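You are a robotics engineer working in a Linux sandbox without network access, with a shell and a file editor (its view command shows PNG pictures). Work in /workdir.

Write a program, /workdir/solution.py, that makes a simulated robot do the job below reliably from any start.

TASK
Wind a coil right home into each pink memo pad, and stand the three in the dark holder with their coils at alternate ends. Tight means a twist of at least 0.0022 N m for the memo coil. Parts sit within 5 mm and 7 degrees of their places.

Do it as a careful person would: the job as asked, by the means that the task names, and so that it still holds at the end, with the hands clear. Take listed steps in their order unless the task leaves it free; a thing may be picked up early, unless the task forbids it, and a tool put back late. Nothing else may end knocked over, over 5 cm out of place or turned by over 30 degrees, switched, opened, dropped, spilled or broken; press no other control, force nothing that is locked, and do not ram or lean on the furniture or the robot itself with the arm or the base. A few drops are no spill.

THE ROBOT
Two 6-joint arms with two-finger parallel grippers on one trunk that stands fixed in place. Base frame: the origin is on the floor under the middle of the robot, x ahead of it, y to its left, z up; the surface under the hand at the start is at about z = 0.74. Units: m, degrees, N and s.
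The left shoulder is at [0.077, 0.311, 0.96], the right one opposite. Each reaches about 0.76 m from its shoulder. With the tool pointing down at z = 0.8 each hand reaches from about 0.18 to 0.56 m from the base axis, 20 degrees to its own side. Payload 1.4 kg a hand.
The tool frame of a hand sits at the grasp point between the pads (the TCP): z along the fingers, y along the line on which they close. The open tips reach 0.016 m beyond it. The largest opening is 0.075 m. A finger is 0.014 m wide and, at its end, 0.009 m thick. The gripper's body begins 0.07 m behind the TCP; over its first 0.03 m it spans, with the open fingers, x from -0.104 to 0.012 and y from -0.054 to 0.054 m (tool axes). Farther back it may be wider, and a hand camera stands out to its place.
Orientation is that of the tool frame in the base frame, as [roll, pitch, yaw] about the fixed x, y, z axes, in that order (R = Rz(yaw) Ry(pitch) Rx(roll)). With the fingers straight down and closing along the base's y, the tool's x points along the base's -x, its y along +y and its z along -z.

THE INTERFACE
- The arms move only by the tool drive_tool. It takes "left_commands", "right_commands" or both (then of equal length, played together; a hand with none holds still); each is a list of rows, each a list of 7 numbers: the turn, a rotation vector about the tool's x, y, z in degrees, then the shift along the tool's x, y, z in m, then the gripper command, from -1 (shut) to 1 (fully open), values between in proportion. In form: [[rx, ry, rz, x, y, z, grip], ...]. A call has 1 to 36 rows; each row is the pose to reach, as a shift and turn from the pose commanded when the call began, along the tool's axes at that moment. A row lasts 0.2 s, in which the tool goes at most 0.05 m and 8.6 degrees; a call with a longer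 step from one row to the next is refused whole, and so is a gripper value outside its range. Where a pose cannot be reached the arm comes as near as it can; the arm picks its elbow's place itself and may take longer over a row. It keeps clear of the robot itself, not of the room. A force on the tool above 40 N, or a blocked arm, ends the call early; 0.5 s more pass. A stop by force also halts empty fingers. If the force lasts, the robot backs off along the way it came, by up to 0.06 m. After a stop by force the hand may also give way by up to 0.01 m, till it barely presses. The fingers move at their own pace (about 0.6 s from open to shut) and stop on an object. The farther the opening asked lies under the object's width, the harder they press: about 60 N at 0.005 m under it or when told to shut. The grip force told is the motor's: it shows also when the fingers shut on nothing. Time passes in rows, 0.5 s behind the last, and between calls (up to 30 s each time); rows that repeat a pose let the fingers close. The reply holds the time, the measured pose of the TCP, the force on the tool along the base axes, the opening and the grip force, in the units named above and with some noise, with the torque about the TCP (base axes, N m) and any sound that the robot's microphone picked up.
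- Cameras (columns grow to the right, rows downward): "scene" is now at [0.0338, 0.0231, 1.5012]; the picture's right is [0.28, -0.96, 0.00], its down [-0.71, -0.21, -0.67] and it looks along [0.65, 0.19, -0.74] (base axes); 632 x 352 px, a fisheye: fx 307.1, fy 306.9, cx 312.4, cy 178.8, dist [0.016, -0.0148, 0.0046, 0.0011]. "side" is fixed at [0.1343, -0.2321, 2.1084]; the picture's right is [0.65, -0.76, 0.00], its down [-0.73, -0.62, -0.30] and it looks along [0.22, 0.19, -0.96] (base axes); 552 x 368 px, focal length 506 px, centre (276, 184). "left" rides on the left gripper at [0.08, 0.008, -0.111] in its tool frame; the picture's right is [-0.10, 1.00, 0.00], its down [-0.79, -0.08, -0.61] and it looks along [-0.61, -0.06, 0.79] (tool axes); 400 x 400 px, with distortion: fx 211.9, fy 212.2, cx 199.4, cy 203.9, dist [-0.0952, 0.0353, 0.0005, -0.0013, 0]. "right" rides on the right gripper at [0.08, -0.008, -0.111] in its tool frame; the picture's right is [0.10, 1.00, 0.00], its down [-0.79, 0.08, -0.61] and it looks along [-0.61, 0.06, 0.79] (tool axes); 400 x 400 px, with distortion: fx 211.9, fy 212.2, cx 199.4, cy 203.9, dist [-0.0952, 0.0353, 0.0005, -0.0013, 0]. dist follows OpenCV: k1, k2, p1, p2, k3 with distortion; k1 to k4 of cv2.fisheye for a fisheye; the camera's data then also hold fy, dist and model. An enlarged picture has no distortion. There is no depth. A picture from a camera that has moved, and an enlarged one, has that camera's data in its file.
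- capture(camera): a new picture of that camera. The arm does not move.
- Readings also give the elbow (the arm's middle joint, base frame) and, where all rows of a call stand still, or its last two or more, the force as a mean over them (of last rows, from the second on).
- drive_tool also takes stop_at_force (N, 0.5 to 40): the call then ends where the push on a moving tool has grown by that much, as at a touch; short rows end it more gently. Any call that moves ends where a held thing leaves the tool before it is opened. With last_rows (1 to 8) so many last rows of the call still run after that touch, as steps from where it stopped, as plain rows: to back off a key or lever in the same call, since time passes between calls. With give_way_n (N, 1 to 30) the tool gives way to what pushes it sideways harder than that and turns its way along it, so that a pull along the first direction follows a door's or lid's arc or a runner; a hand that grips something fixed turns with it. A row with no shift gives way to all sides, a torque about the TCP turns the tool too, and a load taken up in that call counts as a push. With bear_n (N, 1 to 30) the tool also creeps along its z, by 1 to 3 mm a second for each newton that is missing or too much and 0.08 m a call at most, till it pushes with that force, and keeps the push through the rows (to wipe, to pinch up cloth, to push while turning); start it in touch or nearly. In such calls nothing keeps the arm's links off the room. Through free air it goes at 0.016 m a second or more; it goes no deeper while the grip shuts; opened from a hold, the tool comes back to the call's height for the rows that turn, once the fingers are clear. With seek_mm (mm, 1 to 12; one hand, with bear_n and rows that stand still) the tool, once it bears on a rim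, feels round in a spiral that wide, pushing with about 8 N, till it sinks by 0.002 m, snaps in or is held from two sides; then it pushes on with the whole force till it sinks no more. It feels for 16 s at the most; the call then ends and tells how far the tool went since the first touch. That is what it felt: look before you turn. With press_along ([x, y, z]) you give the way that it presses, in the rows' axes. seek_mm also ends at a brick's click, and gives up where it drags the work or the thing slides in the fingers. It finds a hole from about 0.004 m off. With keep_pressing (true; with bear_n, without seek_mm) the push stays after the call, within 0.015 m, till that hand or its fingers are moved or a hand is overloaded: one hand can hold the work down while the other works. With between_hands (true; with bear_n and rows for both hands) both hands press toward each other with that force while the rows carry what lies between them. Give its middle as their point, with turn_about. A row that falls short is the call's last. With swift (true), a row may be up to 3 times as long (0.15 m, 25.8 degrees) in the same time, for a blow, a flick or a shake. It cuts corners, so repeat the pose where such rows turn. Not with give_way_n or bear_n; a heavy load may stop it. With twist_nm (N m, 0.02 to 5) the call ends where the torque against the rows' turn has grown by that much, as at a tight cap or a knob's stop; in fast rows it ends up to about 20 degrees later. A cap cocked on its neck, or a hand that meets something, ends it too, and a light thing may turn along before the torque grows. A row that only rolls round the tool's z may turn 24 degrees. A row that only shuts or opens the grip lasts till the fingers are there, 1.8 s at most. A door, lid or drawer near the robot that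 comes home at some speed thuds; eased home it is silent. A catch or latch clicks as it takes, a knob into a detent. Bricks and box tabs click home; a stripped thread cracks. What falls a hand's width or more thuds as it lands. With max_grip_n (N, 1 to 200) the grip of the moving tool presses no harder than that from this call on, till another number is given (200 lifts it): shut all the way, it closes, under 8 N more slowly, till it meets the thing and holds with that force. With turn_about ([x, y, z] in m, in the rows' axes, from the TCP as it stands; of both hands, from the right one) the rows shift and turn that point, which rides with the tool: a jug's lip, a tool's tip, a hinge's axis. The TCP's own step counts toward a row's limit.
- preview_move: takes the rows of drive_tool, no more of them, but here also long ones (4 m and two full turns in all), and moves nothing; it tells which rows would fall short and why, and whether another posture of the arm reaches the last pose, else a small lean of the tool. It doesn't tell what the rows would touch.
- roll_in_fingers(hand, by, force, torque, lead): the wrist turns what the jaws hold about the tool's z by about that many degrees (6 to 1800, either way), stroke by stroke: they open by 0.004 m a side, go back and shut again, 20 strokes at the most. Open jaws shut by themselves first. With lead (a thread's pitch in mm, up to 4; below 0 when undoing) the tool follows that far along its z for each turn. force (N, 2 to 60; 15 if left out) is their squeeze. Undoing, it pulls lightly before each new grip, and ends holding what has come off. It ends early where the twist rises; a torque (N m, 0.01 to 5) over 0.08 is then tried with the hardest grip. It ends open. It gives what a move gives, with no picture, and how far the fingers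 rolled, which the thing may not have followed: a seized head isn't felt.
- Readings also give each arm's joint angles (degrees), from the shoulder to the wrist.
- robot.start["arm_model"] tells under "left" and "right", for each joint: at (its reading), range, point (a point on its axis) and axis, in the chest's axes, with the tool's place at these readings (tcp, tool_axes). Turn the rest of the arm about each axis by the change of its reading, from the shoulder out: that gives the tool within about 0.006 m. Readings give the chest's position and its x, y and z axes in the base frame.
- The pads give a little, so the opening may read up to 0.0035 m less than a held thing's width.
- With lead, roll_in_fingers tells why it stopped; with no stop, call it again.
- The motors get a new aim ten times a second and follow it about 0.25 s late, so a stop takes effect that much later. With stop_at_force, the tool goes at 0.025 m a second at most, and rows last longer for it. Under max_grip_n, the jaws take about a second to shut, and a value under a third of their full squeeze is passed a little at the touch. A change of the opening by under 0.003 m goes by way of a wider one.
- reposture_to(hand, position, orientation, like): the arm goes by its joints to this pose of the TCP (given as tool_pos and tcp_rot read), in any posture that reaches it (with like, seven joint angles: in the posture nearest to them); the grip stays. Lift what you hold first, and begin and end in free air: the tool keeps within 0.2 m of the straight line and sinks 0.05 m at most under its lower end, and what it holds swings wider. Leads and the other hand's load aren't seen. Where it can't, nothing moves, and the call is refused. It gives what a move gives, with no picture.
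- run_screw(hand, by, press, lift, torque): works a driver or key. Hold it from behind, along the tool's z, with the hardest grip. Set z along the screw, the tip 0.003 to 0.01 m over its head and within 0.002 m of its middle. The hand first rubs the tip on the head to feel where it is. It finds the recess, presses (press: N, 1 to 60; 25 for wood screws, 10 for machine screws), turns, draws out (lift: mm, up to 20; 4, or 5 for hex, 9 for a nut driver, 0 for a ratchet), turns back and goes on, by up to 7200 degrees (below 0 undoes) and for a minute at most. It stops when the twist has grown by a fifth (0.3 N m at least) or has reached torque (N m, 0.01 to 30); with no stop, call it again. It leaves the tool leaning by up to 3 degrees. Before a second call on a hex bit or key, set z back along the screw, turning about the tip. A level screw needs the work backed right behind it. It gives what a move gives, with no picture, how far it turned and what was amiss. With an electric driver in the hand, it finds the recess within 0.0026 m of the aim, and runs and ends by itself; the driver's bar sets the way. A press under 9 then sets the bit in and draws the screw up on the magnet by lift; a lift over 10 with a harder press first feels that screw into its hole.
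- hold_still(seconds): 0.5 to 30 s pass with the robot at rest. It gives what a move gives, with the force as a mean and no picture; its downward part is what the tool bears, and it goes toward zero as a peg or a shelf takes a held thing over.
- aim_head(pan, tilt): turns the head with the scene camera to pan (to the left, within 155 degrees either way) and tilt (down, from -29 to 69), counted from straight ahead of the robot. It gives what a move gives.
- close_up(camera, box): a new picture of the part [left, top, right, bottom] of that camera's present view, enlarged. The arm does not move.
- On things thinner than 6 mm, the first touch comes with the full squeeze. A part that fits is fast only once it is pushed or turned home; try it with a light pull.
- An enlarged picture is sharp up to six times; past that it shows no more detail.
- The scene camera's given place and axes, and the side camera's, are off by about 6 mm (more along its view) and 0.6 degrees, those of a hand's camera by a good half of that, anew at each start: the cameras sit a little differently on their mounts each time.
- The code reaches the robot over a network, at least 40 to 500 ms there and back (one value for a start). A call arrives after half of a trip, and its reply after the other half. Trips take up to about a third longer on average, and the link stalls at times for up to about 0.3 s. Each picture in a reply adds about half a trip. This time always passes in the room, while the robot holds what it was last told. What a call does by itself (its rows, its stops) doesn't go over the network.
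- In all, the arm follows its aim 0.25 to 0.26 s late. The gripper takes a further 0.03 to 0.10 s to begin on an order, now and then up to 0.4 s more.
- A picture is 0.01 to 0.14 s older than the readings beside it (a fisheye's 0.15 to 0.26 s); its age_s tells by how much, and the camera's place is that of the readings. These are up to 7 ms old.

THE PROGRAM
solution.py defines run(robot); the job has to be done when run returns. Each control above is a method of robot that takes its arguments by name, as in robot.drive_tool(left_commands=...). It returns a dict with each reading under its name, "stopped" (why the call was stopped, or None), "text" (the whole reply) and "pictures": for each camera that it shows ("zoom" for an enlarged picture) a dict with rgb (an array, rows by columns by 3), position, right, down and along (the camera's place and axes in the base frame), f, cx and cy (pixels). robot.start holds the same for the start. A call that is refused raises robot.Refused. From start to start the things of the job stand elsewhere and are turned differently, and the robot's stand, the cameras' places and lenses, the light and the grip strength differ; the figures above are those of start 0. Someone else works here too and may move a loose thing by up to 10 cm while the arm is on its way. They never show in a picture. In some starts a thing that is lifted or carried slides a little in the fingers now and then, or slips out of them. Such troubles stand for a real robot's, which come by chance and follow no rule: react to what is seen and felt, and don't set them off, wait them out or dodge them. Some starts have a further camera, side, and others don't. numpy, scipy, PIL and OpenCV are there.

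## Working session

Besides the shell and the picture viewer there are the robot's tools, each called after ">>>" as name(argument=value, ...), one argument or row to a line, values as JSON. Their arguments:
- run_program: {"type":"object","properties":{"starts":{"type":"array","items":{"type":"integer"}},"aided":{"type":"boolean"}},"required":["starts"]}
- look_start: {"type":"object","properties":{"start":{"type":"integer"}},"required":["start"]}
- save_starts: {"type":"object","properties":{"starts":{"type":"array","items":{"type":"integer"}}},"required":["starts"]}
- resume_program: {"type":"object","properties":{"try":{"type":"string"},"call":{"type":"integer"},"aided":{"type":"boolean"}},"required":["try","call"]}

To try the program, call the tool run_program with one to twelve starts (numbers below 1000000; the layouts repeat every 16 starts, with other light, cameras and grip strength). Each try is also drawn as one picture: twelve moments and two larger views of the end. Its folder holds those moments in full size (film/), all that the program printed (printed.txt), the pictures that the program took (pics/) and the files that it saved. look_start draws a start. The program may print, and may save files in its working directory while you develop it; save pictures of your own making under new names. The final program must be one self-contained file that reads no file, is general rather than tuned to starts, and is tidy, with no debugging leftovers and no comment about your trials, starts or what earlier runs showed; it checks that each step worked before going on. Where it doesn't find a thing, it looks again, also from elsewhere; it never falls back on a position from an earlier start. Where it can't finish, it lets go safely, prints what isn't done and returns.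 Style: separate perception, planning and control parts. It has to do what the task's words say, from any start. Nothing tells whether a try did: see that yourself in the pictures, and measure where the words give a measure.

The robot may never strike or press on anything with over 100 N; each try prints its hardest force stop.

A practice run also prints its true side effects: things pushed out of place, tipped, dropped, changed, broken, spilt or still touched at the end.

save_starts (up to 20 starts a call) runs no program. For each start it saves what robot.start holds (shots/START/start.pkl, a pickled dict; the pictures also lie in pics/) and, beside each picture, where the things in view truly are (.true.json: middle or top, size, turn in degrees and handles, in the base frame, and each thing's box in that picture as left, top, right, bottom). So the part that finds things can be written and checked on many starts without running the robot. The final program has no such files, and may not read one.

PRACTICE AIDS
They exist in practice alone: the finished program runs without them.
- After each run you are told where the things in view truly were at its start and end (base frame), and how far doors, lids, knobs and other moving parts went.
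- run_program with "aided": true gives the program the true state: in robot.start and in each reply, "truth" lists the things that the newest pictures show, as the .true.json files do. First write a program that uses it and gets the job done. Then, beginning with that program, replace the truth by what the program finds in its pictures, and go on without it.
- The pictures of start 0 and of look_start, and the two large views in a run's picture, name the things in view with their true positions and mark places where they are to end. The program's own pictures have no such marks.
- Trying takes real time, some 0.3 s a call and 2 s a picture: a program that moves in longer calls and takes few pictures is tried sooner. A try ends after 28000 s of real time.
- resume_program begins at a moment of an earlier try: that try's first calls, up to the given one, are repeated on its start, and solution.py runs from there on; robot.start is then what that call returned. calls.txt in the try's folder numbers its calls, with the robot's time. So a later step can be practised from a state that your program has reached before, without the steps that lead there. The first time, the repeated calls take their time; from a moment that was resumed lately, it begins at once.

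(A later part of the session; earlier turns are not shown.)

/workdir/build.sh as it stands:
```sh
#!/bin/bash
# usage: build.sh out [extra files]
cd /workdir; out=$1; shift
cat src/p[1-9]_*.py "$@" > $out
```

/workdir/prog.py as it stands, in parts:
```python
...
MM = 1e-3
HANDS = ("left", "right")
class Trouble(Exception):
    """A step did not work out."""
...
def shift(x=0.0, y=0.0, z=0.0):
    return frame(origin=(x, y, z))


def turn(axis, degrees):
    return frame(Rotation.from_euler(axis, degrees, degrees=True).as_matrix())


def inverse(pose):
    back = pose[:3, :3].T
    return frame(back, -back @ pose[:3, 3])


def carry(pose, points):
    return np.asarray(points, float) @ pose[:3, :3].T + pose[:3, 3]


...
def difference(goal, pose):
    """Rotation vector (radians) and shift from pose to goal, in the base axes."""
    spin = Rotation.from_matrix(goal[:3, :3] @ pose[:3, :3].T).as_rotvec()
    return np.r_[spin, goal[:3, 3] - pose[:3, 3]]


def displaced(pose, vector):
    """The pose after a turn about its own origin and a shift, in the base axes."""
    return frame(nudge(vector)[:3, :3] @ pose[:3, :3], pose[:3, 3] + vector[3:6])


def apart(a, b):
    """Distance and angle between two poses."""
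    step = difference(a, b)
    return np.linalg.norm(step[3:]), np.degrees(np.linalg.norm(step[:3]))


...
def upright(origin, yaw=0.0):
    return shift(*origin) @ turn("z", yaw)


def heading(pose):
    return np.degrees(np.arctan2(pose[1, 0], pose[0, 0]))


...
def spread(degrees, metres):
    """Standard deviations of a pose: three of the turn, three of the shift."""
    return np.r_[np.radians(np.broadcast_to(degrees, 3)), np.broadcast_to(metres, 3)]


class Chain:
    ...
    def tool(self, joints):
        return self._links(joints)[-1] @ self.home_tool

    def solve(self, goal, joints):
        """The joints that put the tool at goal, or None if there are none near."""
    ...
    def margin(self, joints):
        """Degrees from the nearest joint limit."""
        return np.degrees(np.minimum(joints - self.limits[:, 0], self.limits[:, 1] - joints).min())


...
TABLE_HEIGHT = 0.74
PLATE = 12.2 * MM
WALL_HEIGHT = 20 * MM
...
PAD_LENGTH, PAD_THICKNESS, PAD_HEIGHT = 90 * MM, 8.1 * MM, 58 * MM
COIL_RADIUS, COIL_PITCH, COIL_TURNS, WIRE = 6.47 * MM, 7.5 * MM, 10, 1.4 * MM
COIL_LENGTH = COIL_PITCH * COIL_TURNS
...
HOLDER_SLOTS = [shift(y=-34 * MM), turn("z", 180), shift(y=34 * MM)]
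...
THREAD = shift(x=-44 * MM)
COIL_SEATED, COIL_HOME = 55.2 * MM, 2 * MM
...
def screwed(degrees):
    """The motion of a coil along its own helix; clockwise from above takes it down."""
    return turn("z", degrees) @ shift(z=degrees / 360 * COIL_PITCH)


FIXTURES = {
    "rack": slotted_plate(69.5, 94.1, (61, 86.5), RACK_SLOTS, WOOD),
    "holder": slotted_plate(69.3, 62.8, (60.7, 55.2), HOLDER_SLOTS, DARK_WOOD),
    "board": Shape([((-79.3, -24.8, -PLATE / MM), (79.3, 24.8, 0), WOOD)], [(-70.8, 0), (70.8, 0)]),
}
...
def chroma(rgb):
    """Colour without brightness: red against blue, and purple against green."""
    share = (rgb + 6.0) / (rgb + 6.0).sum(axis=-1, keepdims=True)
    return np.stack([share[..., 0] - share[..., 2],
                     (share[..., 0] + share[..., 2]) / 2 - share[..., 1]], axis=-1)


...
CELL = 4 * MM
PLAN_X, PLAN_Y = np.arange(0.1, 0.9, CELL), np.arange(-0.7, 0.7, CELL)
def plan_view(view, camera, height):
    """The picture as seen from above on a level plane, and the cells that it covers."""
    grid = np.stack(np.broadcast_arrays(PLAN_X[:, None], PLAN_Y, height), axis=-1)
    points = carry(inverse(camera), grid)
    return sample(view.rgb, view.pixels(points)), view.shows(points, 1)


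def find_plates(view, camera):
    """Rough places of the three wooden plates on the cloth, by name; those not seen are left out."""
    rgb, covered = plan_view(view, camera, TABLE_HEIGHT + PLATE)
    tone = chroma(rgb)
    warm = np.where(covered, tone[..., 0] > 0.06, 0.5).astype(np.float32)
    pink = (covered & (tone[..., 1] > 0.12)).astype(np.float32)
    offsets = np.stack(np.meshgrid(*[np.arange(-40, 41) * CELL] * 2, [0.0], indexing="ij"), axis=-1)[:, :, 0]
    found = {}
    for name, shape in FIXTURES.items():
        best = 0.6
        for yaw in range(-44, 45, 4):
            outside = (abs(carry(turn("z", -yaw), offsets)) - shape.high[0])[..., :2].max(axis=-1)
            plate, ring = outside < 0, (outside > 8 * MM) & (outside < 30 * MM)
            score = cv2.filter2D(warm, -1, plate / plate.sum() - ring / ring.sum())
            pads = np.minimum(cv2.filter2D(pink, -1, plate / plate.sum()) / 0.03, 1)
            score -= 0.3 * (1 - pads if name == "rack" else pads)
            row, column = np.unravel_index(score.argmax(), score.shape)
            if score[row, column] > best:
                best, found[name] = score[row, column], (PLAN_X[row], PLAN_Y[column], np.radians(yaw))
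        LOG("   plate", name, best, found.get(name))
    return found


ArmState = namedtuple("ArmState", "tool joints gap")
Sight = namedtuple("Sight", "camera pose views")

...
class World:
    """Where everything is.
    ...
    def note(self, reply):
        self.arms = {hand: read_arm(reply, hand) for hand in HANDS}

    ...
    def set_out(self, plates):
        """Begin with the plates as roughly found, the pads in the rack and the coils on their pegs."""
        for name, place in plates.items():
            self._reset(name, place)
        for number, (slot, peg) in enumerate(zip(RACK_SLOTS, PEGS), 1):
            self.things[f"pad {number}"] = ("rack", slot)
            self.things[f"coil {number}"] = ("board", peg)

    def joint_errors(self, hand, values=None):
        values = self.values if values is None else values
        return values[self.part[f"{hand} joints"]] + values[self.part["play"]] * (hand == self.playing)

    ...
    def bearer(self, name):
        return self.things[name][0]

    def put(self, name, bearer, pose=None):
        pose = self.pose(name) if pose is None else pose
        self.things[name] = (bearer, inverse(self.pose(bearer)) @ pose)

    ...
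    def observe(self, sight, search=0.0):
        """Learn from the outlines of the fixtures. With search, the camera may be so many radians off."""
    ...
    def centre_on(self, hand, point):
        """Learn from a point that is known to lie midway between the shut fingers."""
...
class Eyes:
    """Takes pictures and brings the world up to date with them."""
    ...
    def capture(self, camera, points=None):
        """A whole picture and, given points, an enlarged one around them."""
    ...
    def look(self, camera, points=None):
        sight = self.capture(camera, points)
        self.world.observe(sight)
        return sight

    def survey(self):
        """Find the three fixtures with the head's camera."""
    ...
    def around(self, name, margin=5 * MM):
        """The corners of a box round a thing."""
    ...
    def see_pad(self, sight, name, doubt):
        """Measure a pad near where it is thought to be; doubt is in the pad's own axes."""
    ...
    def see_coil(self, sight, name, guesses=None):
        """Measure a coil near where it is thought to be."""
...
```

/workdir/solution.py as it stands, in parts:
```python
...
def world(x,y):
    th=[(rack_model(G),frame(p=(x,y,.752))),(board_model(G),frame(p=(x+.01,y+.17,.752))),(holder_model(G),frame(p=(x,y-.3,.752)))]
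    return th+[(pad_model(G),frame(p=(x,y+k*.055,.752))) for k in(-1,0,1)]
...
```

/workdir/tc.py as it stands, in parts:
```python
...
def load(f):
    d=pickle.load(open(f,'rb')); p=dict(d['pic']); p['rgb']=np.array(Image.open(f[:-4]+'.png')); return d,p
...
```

```bash
cd /workdir && python3 - <<'EOF'
s=open('src/p3_world.py').read()
a=s.index('def find_plates'); b=s.index('ArmState = ')
s=s[:a]+'''def find_plates(view, camera):
    """Rough places of the three wooden plates on the cloth, by name; those not seen are left out."""
    rgb, covered = plan_view(view, camera, TABLE_HEIGHT + PLATE)
    tone = chroma(rgb)
    warm = (covered & (tone[..., 0] > 0.06)).astype(np.float32)
    not_cloth = (~covered | (tone[..., 0] > 0.03)).astype(np.float32)
    pink = (covered & (tone[..., 1] > 0.1)).astype(np.float32)
    offsets = np.stack(np.meshgrid(*[np.arange(-40, 41) * CELL] * 2, [0.0], indexing="ij"), axis=-1)[:, :, 0]
    found = {}
    for name, shape in FIXTURES.items():
        best = 0.45
        for yaw in range(-44, 45, 4):
            outside = (abs(carry(turn("z", -yaw), offsets)) - shape.high[0])[..., :2].max(axis=-1)
            plate, ring = outside < 0, (outside > 10 * MM) & (outside < 30 * MM)
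            pads = np.minimum(cv2.filter2D(pink, -1, plate / plate.sum()) / 0.01, 1)
            score = (cv2.filter2D(warm, -1, plate / plate.sum()) - 1.5 * cv2.filter2D(not_cloth, -1, ring / ring.sum())
                     - 0.3 * (1 - pads if name == "rack" else pads))
            row, column = np.unravel_index(score.argmax(), score.shape)
            if score[row, column] > best:
                best, found[name] = score[row, column], (PLAN_X[row], PLAN_Y[column], np.radians(yaw))
        LOG("   plate", name, best, np.array(found.get(name, ())))
    return found


'''+s[b:]
open('src/p3_world.py','w').write(s)
EOF
cat > src/p4_planning.py <<'EOF'


# ---------------------------------------------------------------------------
# Planning
# ---------------------------------------------------------------------------

PINCH = 8 * MM
FINGERS_DOWN = turn("y", 180)
SIDE = {"left": 1, "right": -1}


def hand_at(point, yaw, lean, roll=0.0):
    """The tool pose that pinches at a point; its fingers lean from straight down towards the yaw."""
    return upright(point, yaw) @ turn("x", roll) @ turn("y", -lean) @ FINGERS_DOWN @ shift(z=-PINCH)


def hand_terms(pose):
    """The point, yaw, lean and roll that give a tool pose."""
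    yaw, roll, pitch = Rotation.from_matrix((pose @ FINGERS_DOWN)[:3, :3]).as_euler("ZXY", degrees=True)
    return np.r_[carry(pose, (0, 0, PINCH)), yaw, -pitch, roll]


def glide(start, goal, step, degrees=7.5):
    """Evenly spaced poses after start up to goal. The yaw never goes round behind the hand."""
    first, last = hand_terms(start), hand_terms(goal)
    swing = abs(last - first)[3:]
    way = np.linalg.norm((last - first)[:3])
    count = int(np.ceil(max(1, way / step, np.hypot(swing[0] + swing[2], swing[1]) / degrees)))
    return [hand_at(terms[:3], *terms[3:]) for terms in np.linspace(first, last, count + 1)[1:]]


def raised(pose, height):
    return shift(z=height) @ pose


class Planner:
    """Chooses hand poses that the arms can reach."""

    SPARE = 4.0
    LONGEST_ELBOW = np.radians(150)

    def __init__(self, world):
        self.world = world

    def joints_for(self, hand, pose):
        """The joint readings at which the tool is truly at a pose, or None if there are none."""
        chain, errors = self.world.chains[hand], self.world.joint_errors(hand)
        seed = chain.home.copy()
        offset, home = pose[:2, 3] - chain.points[0, :2], chain.points[3, :2] - chain.points[0, :2]
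        swing = np.arctan2(offset[1], offset[0]) - np.arctan2(home[1], home[0])
        seed[0] += swing * chain.axes[0, 2]
        seed[5] += (np.radians(hand_terms(pose)[3] - hand_terms(chain.home_tool)[3]) - swing) * chain.axes[5, 2]
        joints = chain.solve(pose, seed)
        return None if joints is None else joints - errors

    def reaches(self, hand, *poses):
        for pose in poses:
            joints = self.joints_for(hand, pose)
            if (joints is None or self.world.chains[hand].margin(joints) < self.SPARE
                    or joints[2] > self.LONGEST_ELBOW):
                return False
        return True

    def command(self, hand, pose):
        """The pose to ask for, in the robot's own readings, so that the tool truly gets to a pose."""
        joints = self.joints_for(hand, pose)
        if joints is None:
            raise Trouble(f"the {hand} hand cannot reach {np.round(pose[:3, 3], 3)}")
        return self.world.chains[hand].tool(joints)

    def parking(self, hand):
        return hand_at((0.27, SIDE[hand] * 0.46, 0.97), 0, 0)

    def view_of(self, hand, point, yaw, lean, distance):
        """A pose from which the hand's camera sees a point, or None."""
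        for slant in range(lean, 46, 10):
            pose = hand_at(point, yaw, slant) @ shift(z=-distance)
            if self.reaches(hand, pose):
                return pose
        return None

    def strokes(self, hand, thread):
        """Lean, first yaw and last yaw of the longest winding stroke about a pad's thread."""
        ends = [carry(thread, (0, 0, height)) for height in (PAD_HEIGHT + 14 * MM, PAD_HEIGHT + COIL_LENGTH)]
        options = []
        for lean in (15, 20, 25, 30):
            first = None
            for yaw in range(90, -131, -10):
                if not self.reaches(hand, *(hand_at(point, yaw, lean) for point in ends)):
                    first = None
                    continue
                first = yaw if first is None else first
                options.append((min(first - yaw, 200) - 4 * lean, -abs(first + yaw + 40), lean, first, yaw))
        if not options or max(options)[3] - max(options)[4] < 60:
            raise Trouble("a pad is out of reach for winding")
        return max(options)[2:]

    def coil_grip(self, hand, coil, lean):
        """The tool pose at which to take a standing coil."""
        point = carry(coil, (0, 0, COIL_LENGTH - 15 * MM))
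        for slant, yaw in product((lean, lean + 5), (20, -20, 0, -45, 45, -70)):
            grip = hand_at(point, yaw, slant)
            if self.reaches(hand, grip, raised(grip, 85 * MM)):
                return grip
        raise Trouble("a coil is out of reach")

    def pad_grip(self, hand, pad, place):
        """A grip across a pad's faces, in the pad's frame, that serves both where it is and at a place."""
        for lean, yaw in product((10, 15, 20, 25), (0, 180)):
            grip = hand_at((0, 0, PAD_HEIGHT - 15 * MM), yaw, lean)
            if self.reaches(hand, *(raised(pose @ grip, height) for pose in (pad, place) for height in (0, 55 * MM))):
                return grip
        return None

    def passing_place(self, pad, slot):
        """Where on the cloth the left hand can stand a pad for the right hand to take on to a slot."""
        rack, table = self.world.pose("rack"), self.world.pose("table")[2, 3]
        for y, yaw in product((0.02, 0.06, -0.02, 0.1), (-80, -100, -60, -40, -20, 0)):
            place = upright((rack[0, 3] - 0.165, y, table), yaw)
            if self.pad_grip("left", pad, place) is not None and self.pad_grip("right", place, slot) is not None:
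                return place
        raise Trouble("there is no place to pass a pad from hand to hand")
EOF
cat > src/p5_control.py <<'EOF'


# ---------------------------------------------------------------------------
# Control
# ---------------------------------------------------------------------------

FULL_GAP = 75 * MM
BRISK, GENTLE, CREEPING = 30 * MM, 12 * MM, 3 * MM


class Arm:
    """Drives one arm to true poses; the planner turns those into the robot's own."""

    def __init__(self, robot, hand, world, planner):
        self.robot, self.hand, self.world, self.planner = robot, hand, world, planner
        self.aim = world.arms[hand].tool
        self.grip = 2 * min(world.arms[hand].gap, FULL_GAP) / FULL_GAP - 1

    @property
    def pose(self):
        return self.world.pose(self.hand)

    @property
    def gap(self):
        return self.world.arms[self.hand].gap

    def _drive(self, aims, **options):
        """Play poses as rows; returns why the robot stopped early, or None."""
        for first in range(0, len(aims), 36):
            batch = aims[first:first + 36]
            steps = [inverse(self.aim) @ aim for aim in batch]
            rows = [[*Rotation.from_matrix(step[:3, :3]).as_rotvec(degrees=True).tolist(),
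                     *step[:3, 3].tolist(), float(self.grip)] for step in steps]
            reply = self.robot.drive_tool(**{f"{self.hand}_commands": rows}, **options)
            self.world.note(reply)
            self.aim, reading = batch[-1], self.world.arms[self.hand].tool
            distance, angle = apart(self.aim, reading)
            LOG("      drive", self.hand, len(rows), STEP(reading, self.aim), reply[f"{self.hand}_ft_force"], self.gap, reply["stopped"] or "")
            if reply["stopped"] or distance > 12 * MM or angle > 5:
                self.aim = reading
                return reply["stopped"] or "it fell short"
        return None

    def follow(self, poses, rest=1, **options):
        """Go through true poses; returns why the arm stopped early, or None."""
        aims = [self.aim]
        for pose in poses:
            aims += glide(aims[-1], self.planner.command(self.hand, pose), 45 * MM, 8.2)
        return self._drive(aims[1:] + aims[-1:] * rest, **options)

    def route(self, goals, step):
        """The poses along straight legs from the present aim through some goals."""
        poses = [self.pose @ inverse(self.world.arms[self.hand].tool) @ self.aim]
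        for goal in goals:
            poses += glide(poses[-1], goal, step)
        return poses[1:]

    def go(self, *goals, step=BRISK, **options):
        stopped = self.follow(self.route(goals, step), **options)
        if stopped:
            raise Trouble(f"the {self.hand} arm was stopped: {stopped}")

    def settle(self, goal, tolerance=0.3 * MM):
        """Go to a pose nearby, and lead the aim on until the readings agree with it."""
        wanted = self.planner.command(self.hand, goal)
        for _ in range(4):
            miss = difference(wanted, self.world.arms[self.hand].tool)
            if np.linalg.norm(miss[3:]) < tolerance and np.linalg.norm(miss[:3]) < tolerance / 0.08:
                return
            self._drive(glide(self.aim, displaced(self.aim, miss), GENTLE) + [displaced(self.aim, miss)])

    def open(self, gap):
        self.grip = 2 * gap / FULL_GAP - 1
        self._drive([self.aim] * 2)

    def shut(self, force):
        self.grip = -1.0
        self._drive([self.aim] * 2, max_grip_n=force)
EOF
cat > src/p6_job.py <<'EOF'


# ---------------------------------------------------------------------------
# The job
# ---------------------------------------------------------------------------

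COIL_FORCE, PAD_FORCE = 8, 20
COIL_GAP, PAD_GAP = 28 * MM, 22 * MM
CLEAR_HEIGHT = 0.14
IN_SLOT = spread((2, 0.5, 1), (3 * MM, 1 * MM, 0.5 * MM))
IN_HAND = spread((1.5, 4, 1.5), (3 * MM, 2 * MM, 3 * MM))
ON_CLOTH = spread((0.5, 0.5, 5), (6 * MM, 6 * MM, 2 * MM))


class Job:
    def __init__(self, robot):
        self.robot = robot
        self.world = World(robot.start)
        self.eyes = Eyes(robot, self.world)
        self.planner = Planner(self.world)
        self.arms = {hand: Arm(robot, hand, self.world, self.planner) for hand in HANDS}

    def travel(self, arm, goal):
        """Take an empty hand over the top of everything to a pose."""
        level = self.world.pose("table")[2, 3] + CLEAR_HEIGHT
        rise, drop = (raised(pose, max(0.0, level - pose[2, 3])) for pose in (arm.pose, goal))
        arm.go(rise, drop, goal)

    def park(self, arm):
        self.travel(arm, self.planner.parking(arm.hand))

    def find_fixtures(self):
        for arm in self.arms.values():
            self.park(arm)
        for pan, pitch in ((0, 55), (20, 50), (-20, 50), (0, 42), (0, 66)):
            self.world.note(self.robot.aim_head(pan=pan, tilt=pitch))
            self.world.note(self.robot.hold_still(seconds=0.5))
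            if self.eyes.survey():
                return
        raise Trouble("the rack, the holder and the coils' board were not all found")

    def calibrate(self, arm, fixture):
        """Look at a fixture from several sides, to learn how the arm and its camera are off."""
        seen = 0
        for yaw, lean, distance in ((0, 15, 0.17), (40, 25, 0.13), (-45, 15, 0.14), (-90, 25, 0.12), (-20, 35, 0.13),
                                    (20, 15, 0.2), (-60, 25, 0.19), (0, 35, 0.18), (-30, 5, 0.15)):
            pose = self.planner.view_of(arm.hand, self.world.pose(fixture)[:3, 3], yaw * SIDE[arm.hand], lean, distance)
            if pose is not None:
                self.travel(arm, pose)
                seen += self.world.observe(self.eyes.capture(arm.hand), search=0.06 if seen else 0.15)
            if seen == 5:
                return
        if seen < 3:
            raise Trouble(f"the {arm.hand} hand's camera did not find the {fixture}")

    # -- winding -------------------------------------------------------------

    def look_at(self, arm, *names):
        return self.eyes.look(arm.hand, np.vstack([self.eyes.around(name) for name in names]))

    def take_coil(self, arm, coil, lean):
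        grip = self.planner.coil_grip(arm.hand, self.world.pose(coil), lean)
        arm.open(35 * MM)
        self.travel(arm, raised(grip, 30 * MM))
        if not self.eyes.see_coil(self.look_at(arm, coil), coil):
            raise Trouble(f"{coil} is not on its peg")
        grip = self.planner.coil_grip(arm.hand, self.world.pose(coil), lean)
        arm.go(grip, step=GENTLE / 2)
        arm.settle(grip, 0.6 * MM)
        arm.shut(COIL_FORCE)
        if abs(arm.gap - 2 * COIL_RADIUS - WIRE) > 3 * MM:
            raise Trouble(f"{coil} is not between the fingers")
        self.world.put(coil, arm.hand)
        arm.go(raised(grip, 35 * MM), step=GENTLE / 2)
        arm.go(raised(grip, 85 * MM), step=GENTLE)

    def look_at_thread(self, arm, coil, pad):
        sight = self.eyes.look(arm.hand, np.vstack([self.eyes.around(coil), carry(self.world.pose(pad), [
            (-PAD_LENGTH / 2, 0, PAD_HEIGHT / 2), (0, 0, PAD_HEIGHT)])]))
        if not self.eyes.see_pad(sight, pad, IN_SLOT):
            raise Trouble(f"{pad} is not in its slot")
        seen = self.eyes.see_coil(sight, coil)
        if seen is None:
            raise Trouble(f"{coil} is not where it should be")
        LOG("   coil on thread", STEP(inverse(self.world.pose(pad) @ THREAD) @ self.world.pose(coil), np.eye(4)))
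        return seen

    def start_coil(self, arm, coil, pad, strokes):
        lean, first, last = strokes
        yaw = min(first, hand_terms(arm.pose)[3] + 20)

        def over_thread(height):
            held = inverse(self.world.pose(coil)) @ arm.pose
            point = carry(self.world.pose(pad) @ THREAD, (0, 0, PAD_HEIGHT)) + (0, 0, height)
            return upright(point, yaw - hand_terms(held)[3]) @ held

        arm.go(over_thread(27 * MM), over_thread(10 * MM), step=GENTLE)
        self.look_at_thread(arm, coil, pad)
        self.world.centre_on(arm.hand, carry(self.world.pose(coil), (0, 0, COIL_LENGTH - 15 * MM)))
        arm.go(over_thread(3 * MM), step=CREEPING)
        for _ in range(4):
            arm.settle(over_thread(3 * MM))
            self.look_at_thread(arm, coil, pad)
            miss = (self.world.pose(coil) - self.world.pose(pad) @ THREAD @ shift(z=PAD_HEIGHT))[:2, 3]
            if np.linalg.norm(miss) < 0.7 * MM:
                break
        seated = over_thread(COIL_SEATED - PAD_HEIGHT)
        arm.go(seated, step=CREEPING / 2)
        axis = upright(over_thread(0)[:3, 3] * 0 + self.world.pose(coil)[:3, 3])
        arm.follow([axis @ screwed(-angle) @ inverse(axis) @ seated for angle in np.linspace(0, yaw - last, int((yaw - last) / 7.5) + 2)[1:]])
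        self.look_at_thread(arm, coil, pad)
        self.world.put(coil, pad)
        if self.turns_left(coil, pad) > (COIL_SEATED - COIL_HOME - 1.2 * MM) / COIL_PITCH:
            raise Trouble(f"{coil} did not enter {pad}")

    def turns_left(self, coil, pad):
        return ((inverse(self.world.pose(pad)) @ self.world.pose(coil))[2, 3] - COIL_HOME) / COIL_PITCH

    def stroke(self, arm, coil, pad, strokes, degrees):
        """Take a new grip on the coil, turn it clockwise and let go."""
        lean, _, last = strokes
        room = self.turns_left(coil, pad) * COIL_PITCH
        height = max(COIL_HOME + room + COIL_LENGTH - 15 * MM, PAD_HEIGHT + 15 * MM + degrees / 360 * COIL_PITCH * 0)
        point = carry(self.world.pose(pad) @ THREAD, (0, 0, height))
        arm.go(hand_at(point, last + degrees, lean))
        arm.shut(COIL_FORCE)
        if abs(arm.gap - 2 * COIL_RADIUS - WIRE) > 3 * MM:
            raise Trouble(f"{coil} is not between the fingers")
        angles = np.linspace(0, degrees, int(degrees / 7.5) + 2)[1:]
        drops = np.minimum(angles / 360 * COIL_PITCH, max(room, 0.0))
        stopped = arm.follow([hand_at(point - (0, 0, drop), last + degrees - angle, lean) for angle, drop in zip(angles, drops)])
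        arm.open(COIL_GAP)
        self.world.put(coil, pad, self.world.pose(coil) @ screwed(-drops[-1] / COIL_PITCH * 360))

    def wind(self, arm, coil, pad, strokes):
        span = strokes[1] - strokes[2]
        arm.open(COIL_GAP)
        for count in range(40):
            left = self.turns_left(coil, pad) * 360
            self.stroke(arm, coil, pad, strokes, span)
            if count % 3 == 0 or left < span:
                self.look_at_thread(arm, coil, pad)
            if left < 45:
                break
        arm.go(raised(arm.pose, 30 * MM), step=GENTLE)

    def bind(self, coil, pad):
        arm = self.arms["left"]
        strokes = self.planner.strokes(arm.hand, self.world.pose(pad) @ THREAD)
        LOG("bind", coil, pad, strokes)
        self.take_coil(arm, coil, strokes[0])
        self.start_coil(arm, coil, pad, strokes)
        self.wind(arm, coil, pad, strokes)

    # -- standing the pads in the holder -------------------------------------

    def take_pad(self, arm, pad, place):
        grip = self.planner.pad_grip(arm.hand, self.world.pose(pad), place)
        LOG("take", pad, arm.hand, hand_terms(grip))
        arm.open(PAD_GAP + 6 * MM)
        self.travel(arm, raised(self.world.pose(pad) @ grip, 55 * MM))
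        doubt = ON_CLOTH if self.world.bearer(pad) == "table" else IN_SLOT
        if not self.eyes.see_pad(self.look_at(arm, pad), pad, doubt):
            raise Trouble(f"{pad} is not where it stood")
        goal = self.world.pose(pad) @ grip
        arm.go(raised(goal, 30 * MM), goal, step=GENTLE / 2)
        arm.settle(goal, 0.5 * MM)
        arm.shut(PAD_FORCE)
        if abs(arm.gap - PAD_THICKNESS) > 3 * MM:
            raise Trouble(f"{pad} is not between the fingers")
        self.world.put(pad, arm.hand)
        arm.go(raised(goal, 30 * MM), step=GENTLE / 2)

    def holding(self, arm, pad, pose):
        """The tool pose that has the held pad at a pose."""
        return pose @ inverse(self.world.pose(pad)) @ arm.pose

    def see_held_pad(self, arm, pad):
        if not self.eyes.see_pad(self.look_at(arm, pad), pad, IN_HAND):
            raise Trouble(f"{pad} is not in the hand")

    def carry_pad(self, arm, pad, place):
        """Carry low, and round the front of the fixtures."""
        level = self.world.pose("rack")[2, 3] + WALL_HEIGHT + 10 * MM
        front = self.world.pose("rack")[0, 3] - 0.14
        legs = []
        for pose in (self.world.pose(pad), place):
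            legs.append(upright((min(pose[0, 3], front), pose[1, 3], level), heading(pose)))
        legs.append(raised(place, level - place[2, 3]))
        arm.go(*(self.holding(arm, pad, pose) for pose in legs), step=20 * MM)

    def let_go_of_pad(self, arm, pad, bearer):
        self.world.put(pad, bearer)
        arm.open(PAD_GAP)
        arm.go(raised(arm.pose, 55 * MM), step=GENTLE / 2)

    def stand_on_cloth(self, arm, pad, place):
        self.carry_pad(arm, pad, place)
        arm.go(self.holding(arm, pad, raised(place, 6 * MM)), step=GENTLE / 2)
        self.see_held_pad(arm, pad)
        arm.settle(self.holding(arm, pad, raised(place, 4 * MM)))
        arm.go(self.holding(arm, pad, raised(place, -1.5 * MM)), step=CREEPING / 2)
        self.let_go_of_pad(arm, pad, "table")
        if not self.eyes.see_pad(self.look_at(arm, pad), pad, ON_CLOTH):
            raise Trouble(f"{pad} does not stand on the cloth")

    def stand_in_holder(self, arm, pad, slot):
        def place(height):
            return self.world.pose("holder") @ slot @ shift(x=-1.2 * MM, z=height)

        self.carry_pad(arm, pad, place(0))
        self.see_held_pad(arm, pad)
        self.world.centre_on(arm.hand, carry(self.world.pose(pad), (0, 0, PAD_HEIGHT - 15 * MM)))
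        arm.go(self.holding(arm, pad, place(WALL_HEIGHT + 3 * MM)), step=CREEPING)
        for _ in range(5):
            arm.settle(self.holding(arm, pad, place(WALL_HEIGHT + 3 * MM)), 0.2 * MM)
            self.see_held_pad(arm, pad)
            ends = carry(inverse(place(0)) @ self.world.pose(pad), [(-28 * MM, 0, 0), (PAD_LENGTH / 2, 0, 0)])
            LOG("   ends", ends * 1e3)
            if abs(ends[:, 1]).max() < 0.4 * MM and abs(ends[1, 0] - PAD_LENGTH / 2) < 1 * MM:
                break
        for height in (WALL_HEIGHT - 4 * MM, -1 * MM):
            drop = place(height)[2, 3] - self.world.pose(pad)[2, 3]
            arm.lower(-drop)
            self.see_held_pad(arm, pad)
            LOG("   in slot", STEP(self.world.pose(pad), place(0)))
        self.let_go_of_pad(arm, pad, "holder")
        self.eyes.see_pad(self.look_at(arm, pad), pad, IN_SLOT)
        LOG("   in slot", STEP(self.world.pose(pad), place(0)))

    def move_pad(self, pad, slot):
        left, right = self.arms["left"], self.arms["right"]
        goal = self.world.pose("holder") @ slot
        if self.planner.pad_grip("right", self.world.pose(pad), goal) is None:
            place = self.planner.passing_place(self.world.pose(pad), goal)
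            LOG("passing", place[:3, 3], heading(place))
            self.park(right)
            self.take_pad(left, pad, place)
            self.stand_on_cloth(left, pad, place)
        self.park(left)
        self.take_pad(right, pad, goal)
        self.stand_in_holder(right, pad, slot)

    def run(self):
        left, right = self.arms["left"], self.arms["right"]
        self.find_fixtures()
        self.calibrate(right, "holder")
        self.park(right)
        self.calibrate(left, "rack")
        for number in (1, 2, 3):
            self.bind(f"coil {number}", f"pad {number}")
        for number, slot in enumerate(HOLDER_SLOTS, 1):
            self.move_pad(f"pad {number}", slot)
        self.park(right)


def run(robot):
    Job(robot).run()
EOF
python3 - <<'EOF'
s=open('/workdir/src/p5_control.py').read()
s=s.replace('''    def open(self, gap):''','''    def lower(self, depth, **options):
        """Straight down from the present aim, keeping the lead that the aim has been given."""
        lead = difference(self.aim, self.planner.command(self.hand, self.pose))
        count = int(np.ceil(abs(depth) / (CREEPING / 1.5)))
        aims = [displaced(self.planner.command(self.hand, raised(self.pose, -part)), lead)
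                for part in np.linspace(0, depth, count + 1)[1:]]
        return self._drive(aims + aims[-1:], **options)

    def open(self, gap):''')
open('/workdir/src/p5_control.py','w').write(s)
EOF
cat > src/dev.py <<'EOF'

# ---- development wrapper ----
import pickle as _pk, time as _time, traceback as _tb, os as _os
np.set_printoptions(precision=2, suppress=True, linewidth=200)
def LOG(*a): print(*a, flush=True)
def STEP(a, b):
    d = difference(a, b)
    return "deg %s mm %s" % (np.degrees(d[:3]), d[3:] * 1e3)
def _pack(r):
    r = dict(r)
    if r.get("pictures"):
        r["pictures"] = {k: {**p, "rgb": cv2.imencode(".png", p["rgb"])[1].tobytes()} for k, p in r["pictures"].items()}
    return r
def _unpack(r):
    r = dict(r)
    if r.get("pictures"):
        r["pictures"] = {k: {**p, "rgb": cv2.imdecode(np.frombuffer(p["rgb"], np.uint8), 1)} for k, p in r["pictures"].items()}
    return r
class EndOfTape(BaseException): pass
class Proxy:
    def __init__(s, robot, tape=None, n=0):
        s._r = robot; s._tape = tape; s._n = n; s._out = []
        s.Refused = robot.Refused if robot else type("Refused", (Exception,), {})
        s.start = _unpack(tape[0][2]) if tape else robot.start
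        s._out.append(("start", {}, _pack(s.start))); s._truth = {}
    def __getattr__(s, name):
        def call(**kw):
            i = len(s._out)
            if i <= s._n and i < len(s._tape):
                assert s._tape[i][0] == name, (i, s._tape[i][0], name)
                r = _unpack(s._tape[i][2])
            elif s._r is None: raise EndOfTape()
            else: r = getattr(s._r, name)(**kw)
            s._out.append((name, kw, _pack(r)))
            if name in ("capture", "close_up"):
                print("      #%d %s %s" % (i, name, kw))
                if name == "close_up" and "truth" in r:
                    print("        truth", "; ".join("%s %s y%s t%s f%s" % (t["name"][-4:], t["centre"], t["yaw"], t["tilt"], t["foot_top_z"][0]) for t in r["truth"] if "leaflet" not in t["name"]))
            for k in r:
                if "sound" in k: print("      #%d SOUND" % i, r[k])
            return r
        return call
_run = run
def run(robot):
    tape = _pk.load(open("/workdir/runs/%s/tape.pkl" % RESUME[0], "rb")) if RESUME else None
    p = Proxy(robot, tape, RESUME[1] if RESUME else 0)
    t0 = _time.time()
    try: _run(p)
    except Exception: print(_tb.format_exc())
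    finally:
        _pk.dump(p._out, open("tape.pkl", "wb")); print("calls", len(p._out), "real %.0f s" % (_time.time() - t0))
RESUME = None
EOF
cat > dv.sh <<'EOF'
#!/bin/bash
# dv.sh [run call] : build the dev solution
cd /workdir; ./build.sh solution.py src/dev.py; cp solution.py prog.py
if [ -n "$1" ]; then echo "RESUME = ('$1', $2)" >> solution.py; fi
EOF
chmod +x dv.sh; ./dv.sh; cat > tp.py <<'EOF'
import pickle,time
from prog import *
for s,(X,Y) in ((0,(.515,.03)),(2,(.515,.08)),(3,(.515,.13)),(10,(.465,.18))):
    st=pickle.load(open(f'shots/{s}/start.pkl','rb'))
    w=World(st); w.set_out(dict(rack=(X,Y,0),board=(X+.01,Y+.17,0),holder=(X,Y-.3,0))); P=Planner(w)
    print(s,[P.reaches(h,P.parking(h)) for h in HANDS])
    for n,slot in enumerate(HOLDER_SLOTS,1):
        t=time.time(); pad=w.pose(f'pad {n}'); S=P.strokes('left',pad@THREAD); g=P.coil_grip('left',w.pose(f'coil {n}'),S[0])
        goal=w.pose('holder')@slot; d=P.pad_grip('right',pad,goal)
        msg='direct %s'%hand_terms(d)[3:5] if d is not None else ''
        if d is None:
            pl=P.passing_place(pad,goal); msg='pass %s %.0f L%s R%s'%(pl[:2,3],heading(pl),hand_terms(P.pad_grip('left',pad,pl))[3:5],hand_terms(P.pad_grip('right',pl,goal))[3:5])
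        print('  ',n,S,hand_terms(g)[3:5],msg,'%.1fs'%(time.time()-t))
EOF
python3 tp.py
```

```text
0 [True, True]
   1 (20, 20, -100) [20. 20.] direct [-0. 15.] 1.8s
   2 (15, 50, -120) [20. 15.] pass [0.35 0.02] -80 L[-0. 15.] R[180.  10.] 1.0s
   3 (15, 80, -120) [20. 20.] pass [0.35 0.02] -60 L[-0. 10.] R[-0. 10.] 1.1s
2 [True, True]
   1 (15, 50, -110) [20. 15.] direct [-0. 25.] 1.1s
   2 (15, 80, -120) [20. 15.] pass [0.35 0.02] -80 L[-0. 10.] R[180.  10.] 1.1s
   3 (15, 90, -130) [20. 15.] pass [0.35 0.02] -60 L[-0. 10.] R[-0. 10.] 1.2s
3 [True, True]
   1 (15, 80, -120) [20. 15.] pass [0.35 0.02] -60 L[-0. 10.] R[-0. 10.] 1.3s
   2 (15, 90, -130) [20. 15.] pass [0.35 0.02] -80 L[-0. 10.] R[180.  10.] 1.1s
   3 (15, 90, -120) [20. 15.] pass [0.35 0.02] -60 L[-0. 10.] R[-0. 10.] 1.1s
10 [True, True]
   1 (15, 80, -120) [20. 15.] pass [0.3  0.02] -60 L[-0. 10.] R[-0. 10.] 0.9s
   2 (15, 90, -130) [20. 15.] pass [0.3  0.02] -80 L[-0. 10.] R[180.  10.] 0.7s
   3 (15, 90, -120) [20. 15.] pass [0.3  0.02] -60 L[-0. 10.] R[-0. 10.] 0.8s
```

>>> run_program(
  starts=[10],
  aided=true,
)

```text
start 10: the program ran to its end; ended at 1015 s after 369 calls; force stops 0; side effects: memo pad is still touched; picture: runs/015_start10/film.png
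truly, at the start (base frame, m): punched memo pad middle [0.465, 0.125, 0.781], turned 0.0 degrees; punched memo pad middle [0.465, 0.18, 0.781], turned 0.0 degrees; punched memo pad middle [0.465, 0.235, 0.781], turned 0.0 degrees; memo coil middle [0.425, 0.35, 0.79], turned -90.0 degrees; memo coil middle [0.475, 0.35, 0.79], turned -90.0 degrees; memo coil middle [0.525, 0.35, 0.79], turned -90.0 degrees
truly, at the end (base frame, m): punched memo pad middle [0.298, 0.02, 0.774], turned -61.0 degrees; punched memo pad middle [0.465, 0.18, 0.781], turned -1.0 degrees; punched memo pad middle [0.463, 0.235, 0.781], turned -1.0 degrees; memo coil middle [0.276, 0.058, 0.785], turned -130.0 degrees; memo coil middle [0.421, 0.181, 0.792], turned -70.0 degrees; memo coil middle [0.419, 0.235, 0.792], turned -70.0 degrees
.22] mm [-1.6   0.4   0.21] [-0.2, -0.2, -0.2] 0.0278 
      #358 capture {'camera': 'left'}
      #359 close_up {'camera': 'left', 'box': [124, 64, 268, 208]}
        truth  pad [0.466, 0.125, 0.781] y-1.0 t0 f0.752;  pad [0.465, 0.18, 0.781] y-1.0 t0 f0.752;  pad [0.463, 0.235, 0.781] y-1.0 t0 f0.752; coil [0.422, 0.126, 0.792] y-70.0 t0 f0.754; coil [0.421, 0.181, 0.792] y-70.0 t0 f0.754; coil [0.419, 0.235, 0.792] y-70.0 t0 f0.754
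   observe left 302 386 deg [0.24 0.13 0.03] mm [-0.21  0.64 -0.79]
   pad 83 132
   see pad 1 deg [-0.2   0.1  -0.06] mm [0.58 1.09 0.1 ]
      drive left 12 deg [ 0.17  0.   -0.09] mm [-0.43 -0.57  1.24] [-0.5, -0.6, -0.4] 0.0278 
      drive left 2 deg [-0.05 -0.08 -0.05] mm [-0.27 -0.04  0.48] [0.3, 0.5, 0.3] 0.0278 
      drive left 2 deg [-0.28 -0.16 -0.01] mm [-0.3   0.49 -0.19] [-0.2, -0.3, 0.7] 0.0278 
      drive left 2 deg [-0.11 -0.25 -0.1 ] mm [-0.13  0.22  0.05] [-0.9, 0.5, 0.3] 0.0278 
      drive left 2 deg [-0.11 -0.25 -0.1 ] mm [-0.23  0.72 -0.45] [-0.2, -0.2, -0.4] 0.0067 
      drive left 6 deg [ 0.17  0.   -0.09] mm [-0.97  0.5  -2.25] [-0.2, -0.3, -0.4] 0.0067 
      drive left 18 deg [-0.24 -0.09  0.08] mm [ 1.15  0.19 -0.45] [-0.8, 0.7, -0.1] 0.0067 
      drive left 8 deg [-0.15 -0.04  0.18] mm [-0.1   0.55  0.08] [0.9, 1.1, -0.1] 0.0067 
      #368 capture {'camera': 'left'}
      #369 close_up {'camera': 'left', 'box': [105, 80, 282, 256]}
        truth  pad [0.298, 0.02, 0.774] y-61.0 t1 f0.745;  pad [0.465, 0.18, 0.781] y-1.0 t0 f0.752;  pad [0.463, 0.235, 0.781] y-1.0 t0 f0.752; coil [0.276, 0.058, 0.785] y-130.0 t1 f0.747; coil [0.421, 0.181, 0.792] y-70.0 t0 f0.754; coil [0.419, 0.235, 0.792] y-70.0 t0 f0.754
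   observe left 66 71 deg [0.38 0.08 0.1 ] mm [-0.67  2.42 -1.06]
   pad 24 106
Traceback (most recent call last):
  File "solution.py", line 1320, in run
    try: _run(p)
         ~~~~^^^
  File "solution.py", line 1272, in run
    Job(robot).run()
    ~~~~~~~~~~~~~~^^
  File "solution.py", line 1267, in run
    self.move_pad(f"pad {number}", slot)
    ~~~~~~~~~~~~~^^^^^^^^^^^^^^^^^^^^^^^
  File "solution.py", line 1253, in move_pad
    self.stand_on_cloth(left, pad, place)
    ~~~~~~~~~~~~~~~~~~~^^^^^^^^^^^^^^^^^^
  File "solution.py", line 1214, in stand_on_cloth
    self.see_held_pad(arm, pad)
    ~~~~~~~~~~~~~~~~~^^^^^^^^^^
  File "solution.py", line 1194, in see_held_pad
    raise Trouble(f"{pad} is not in the hand")
<run_path>.Trouble: pad 1 is not in the hand

calls 370 real 407 s
```

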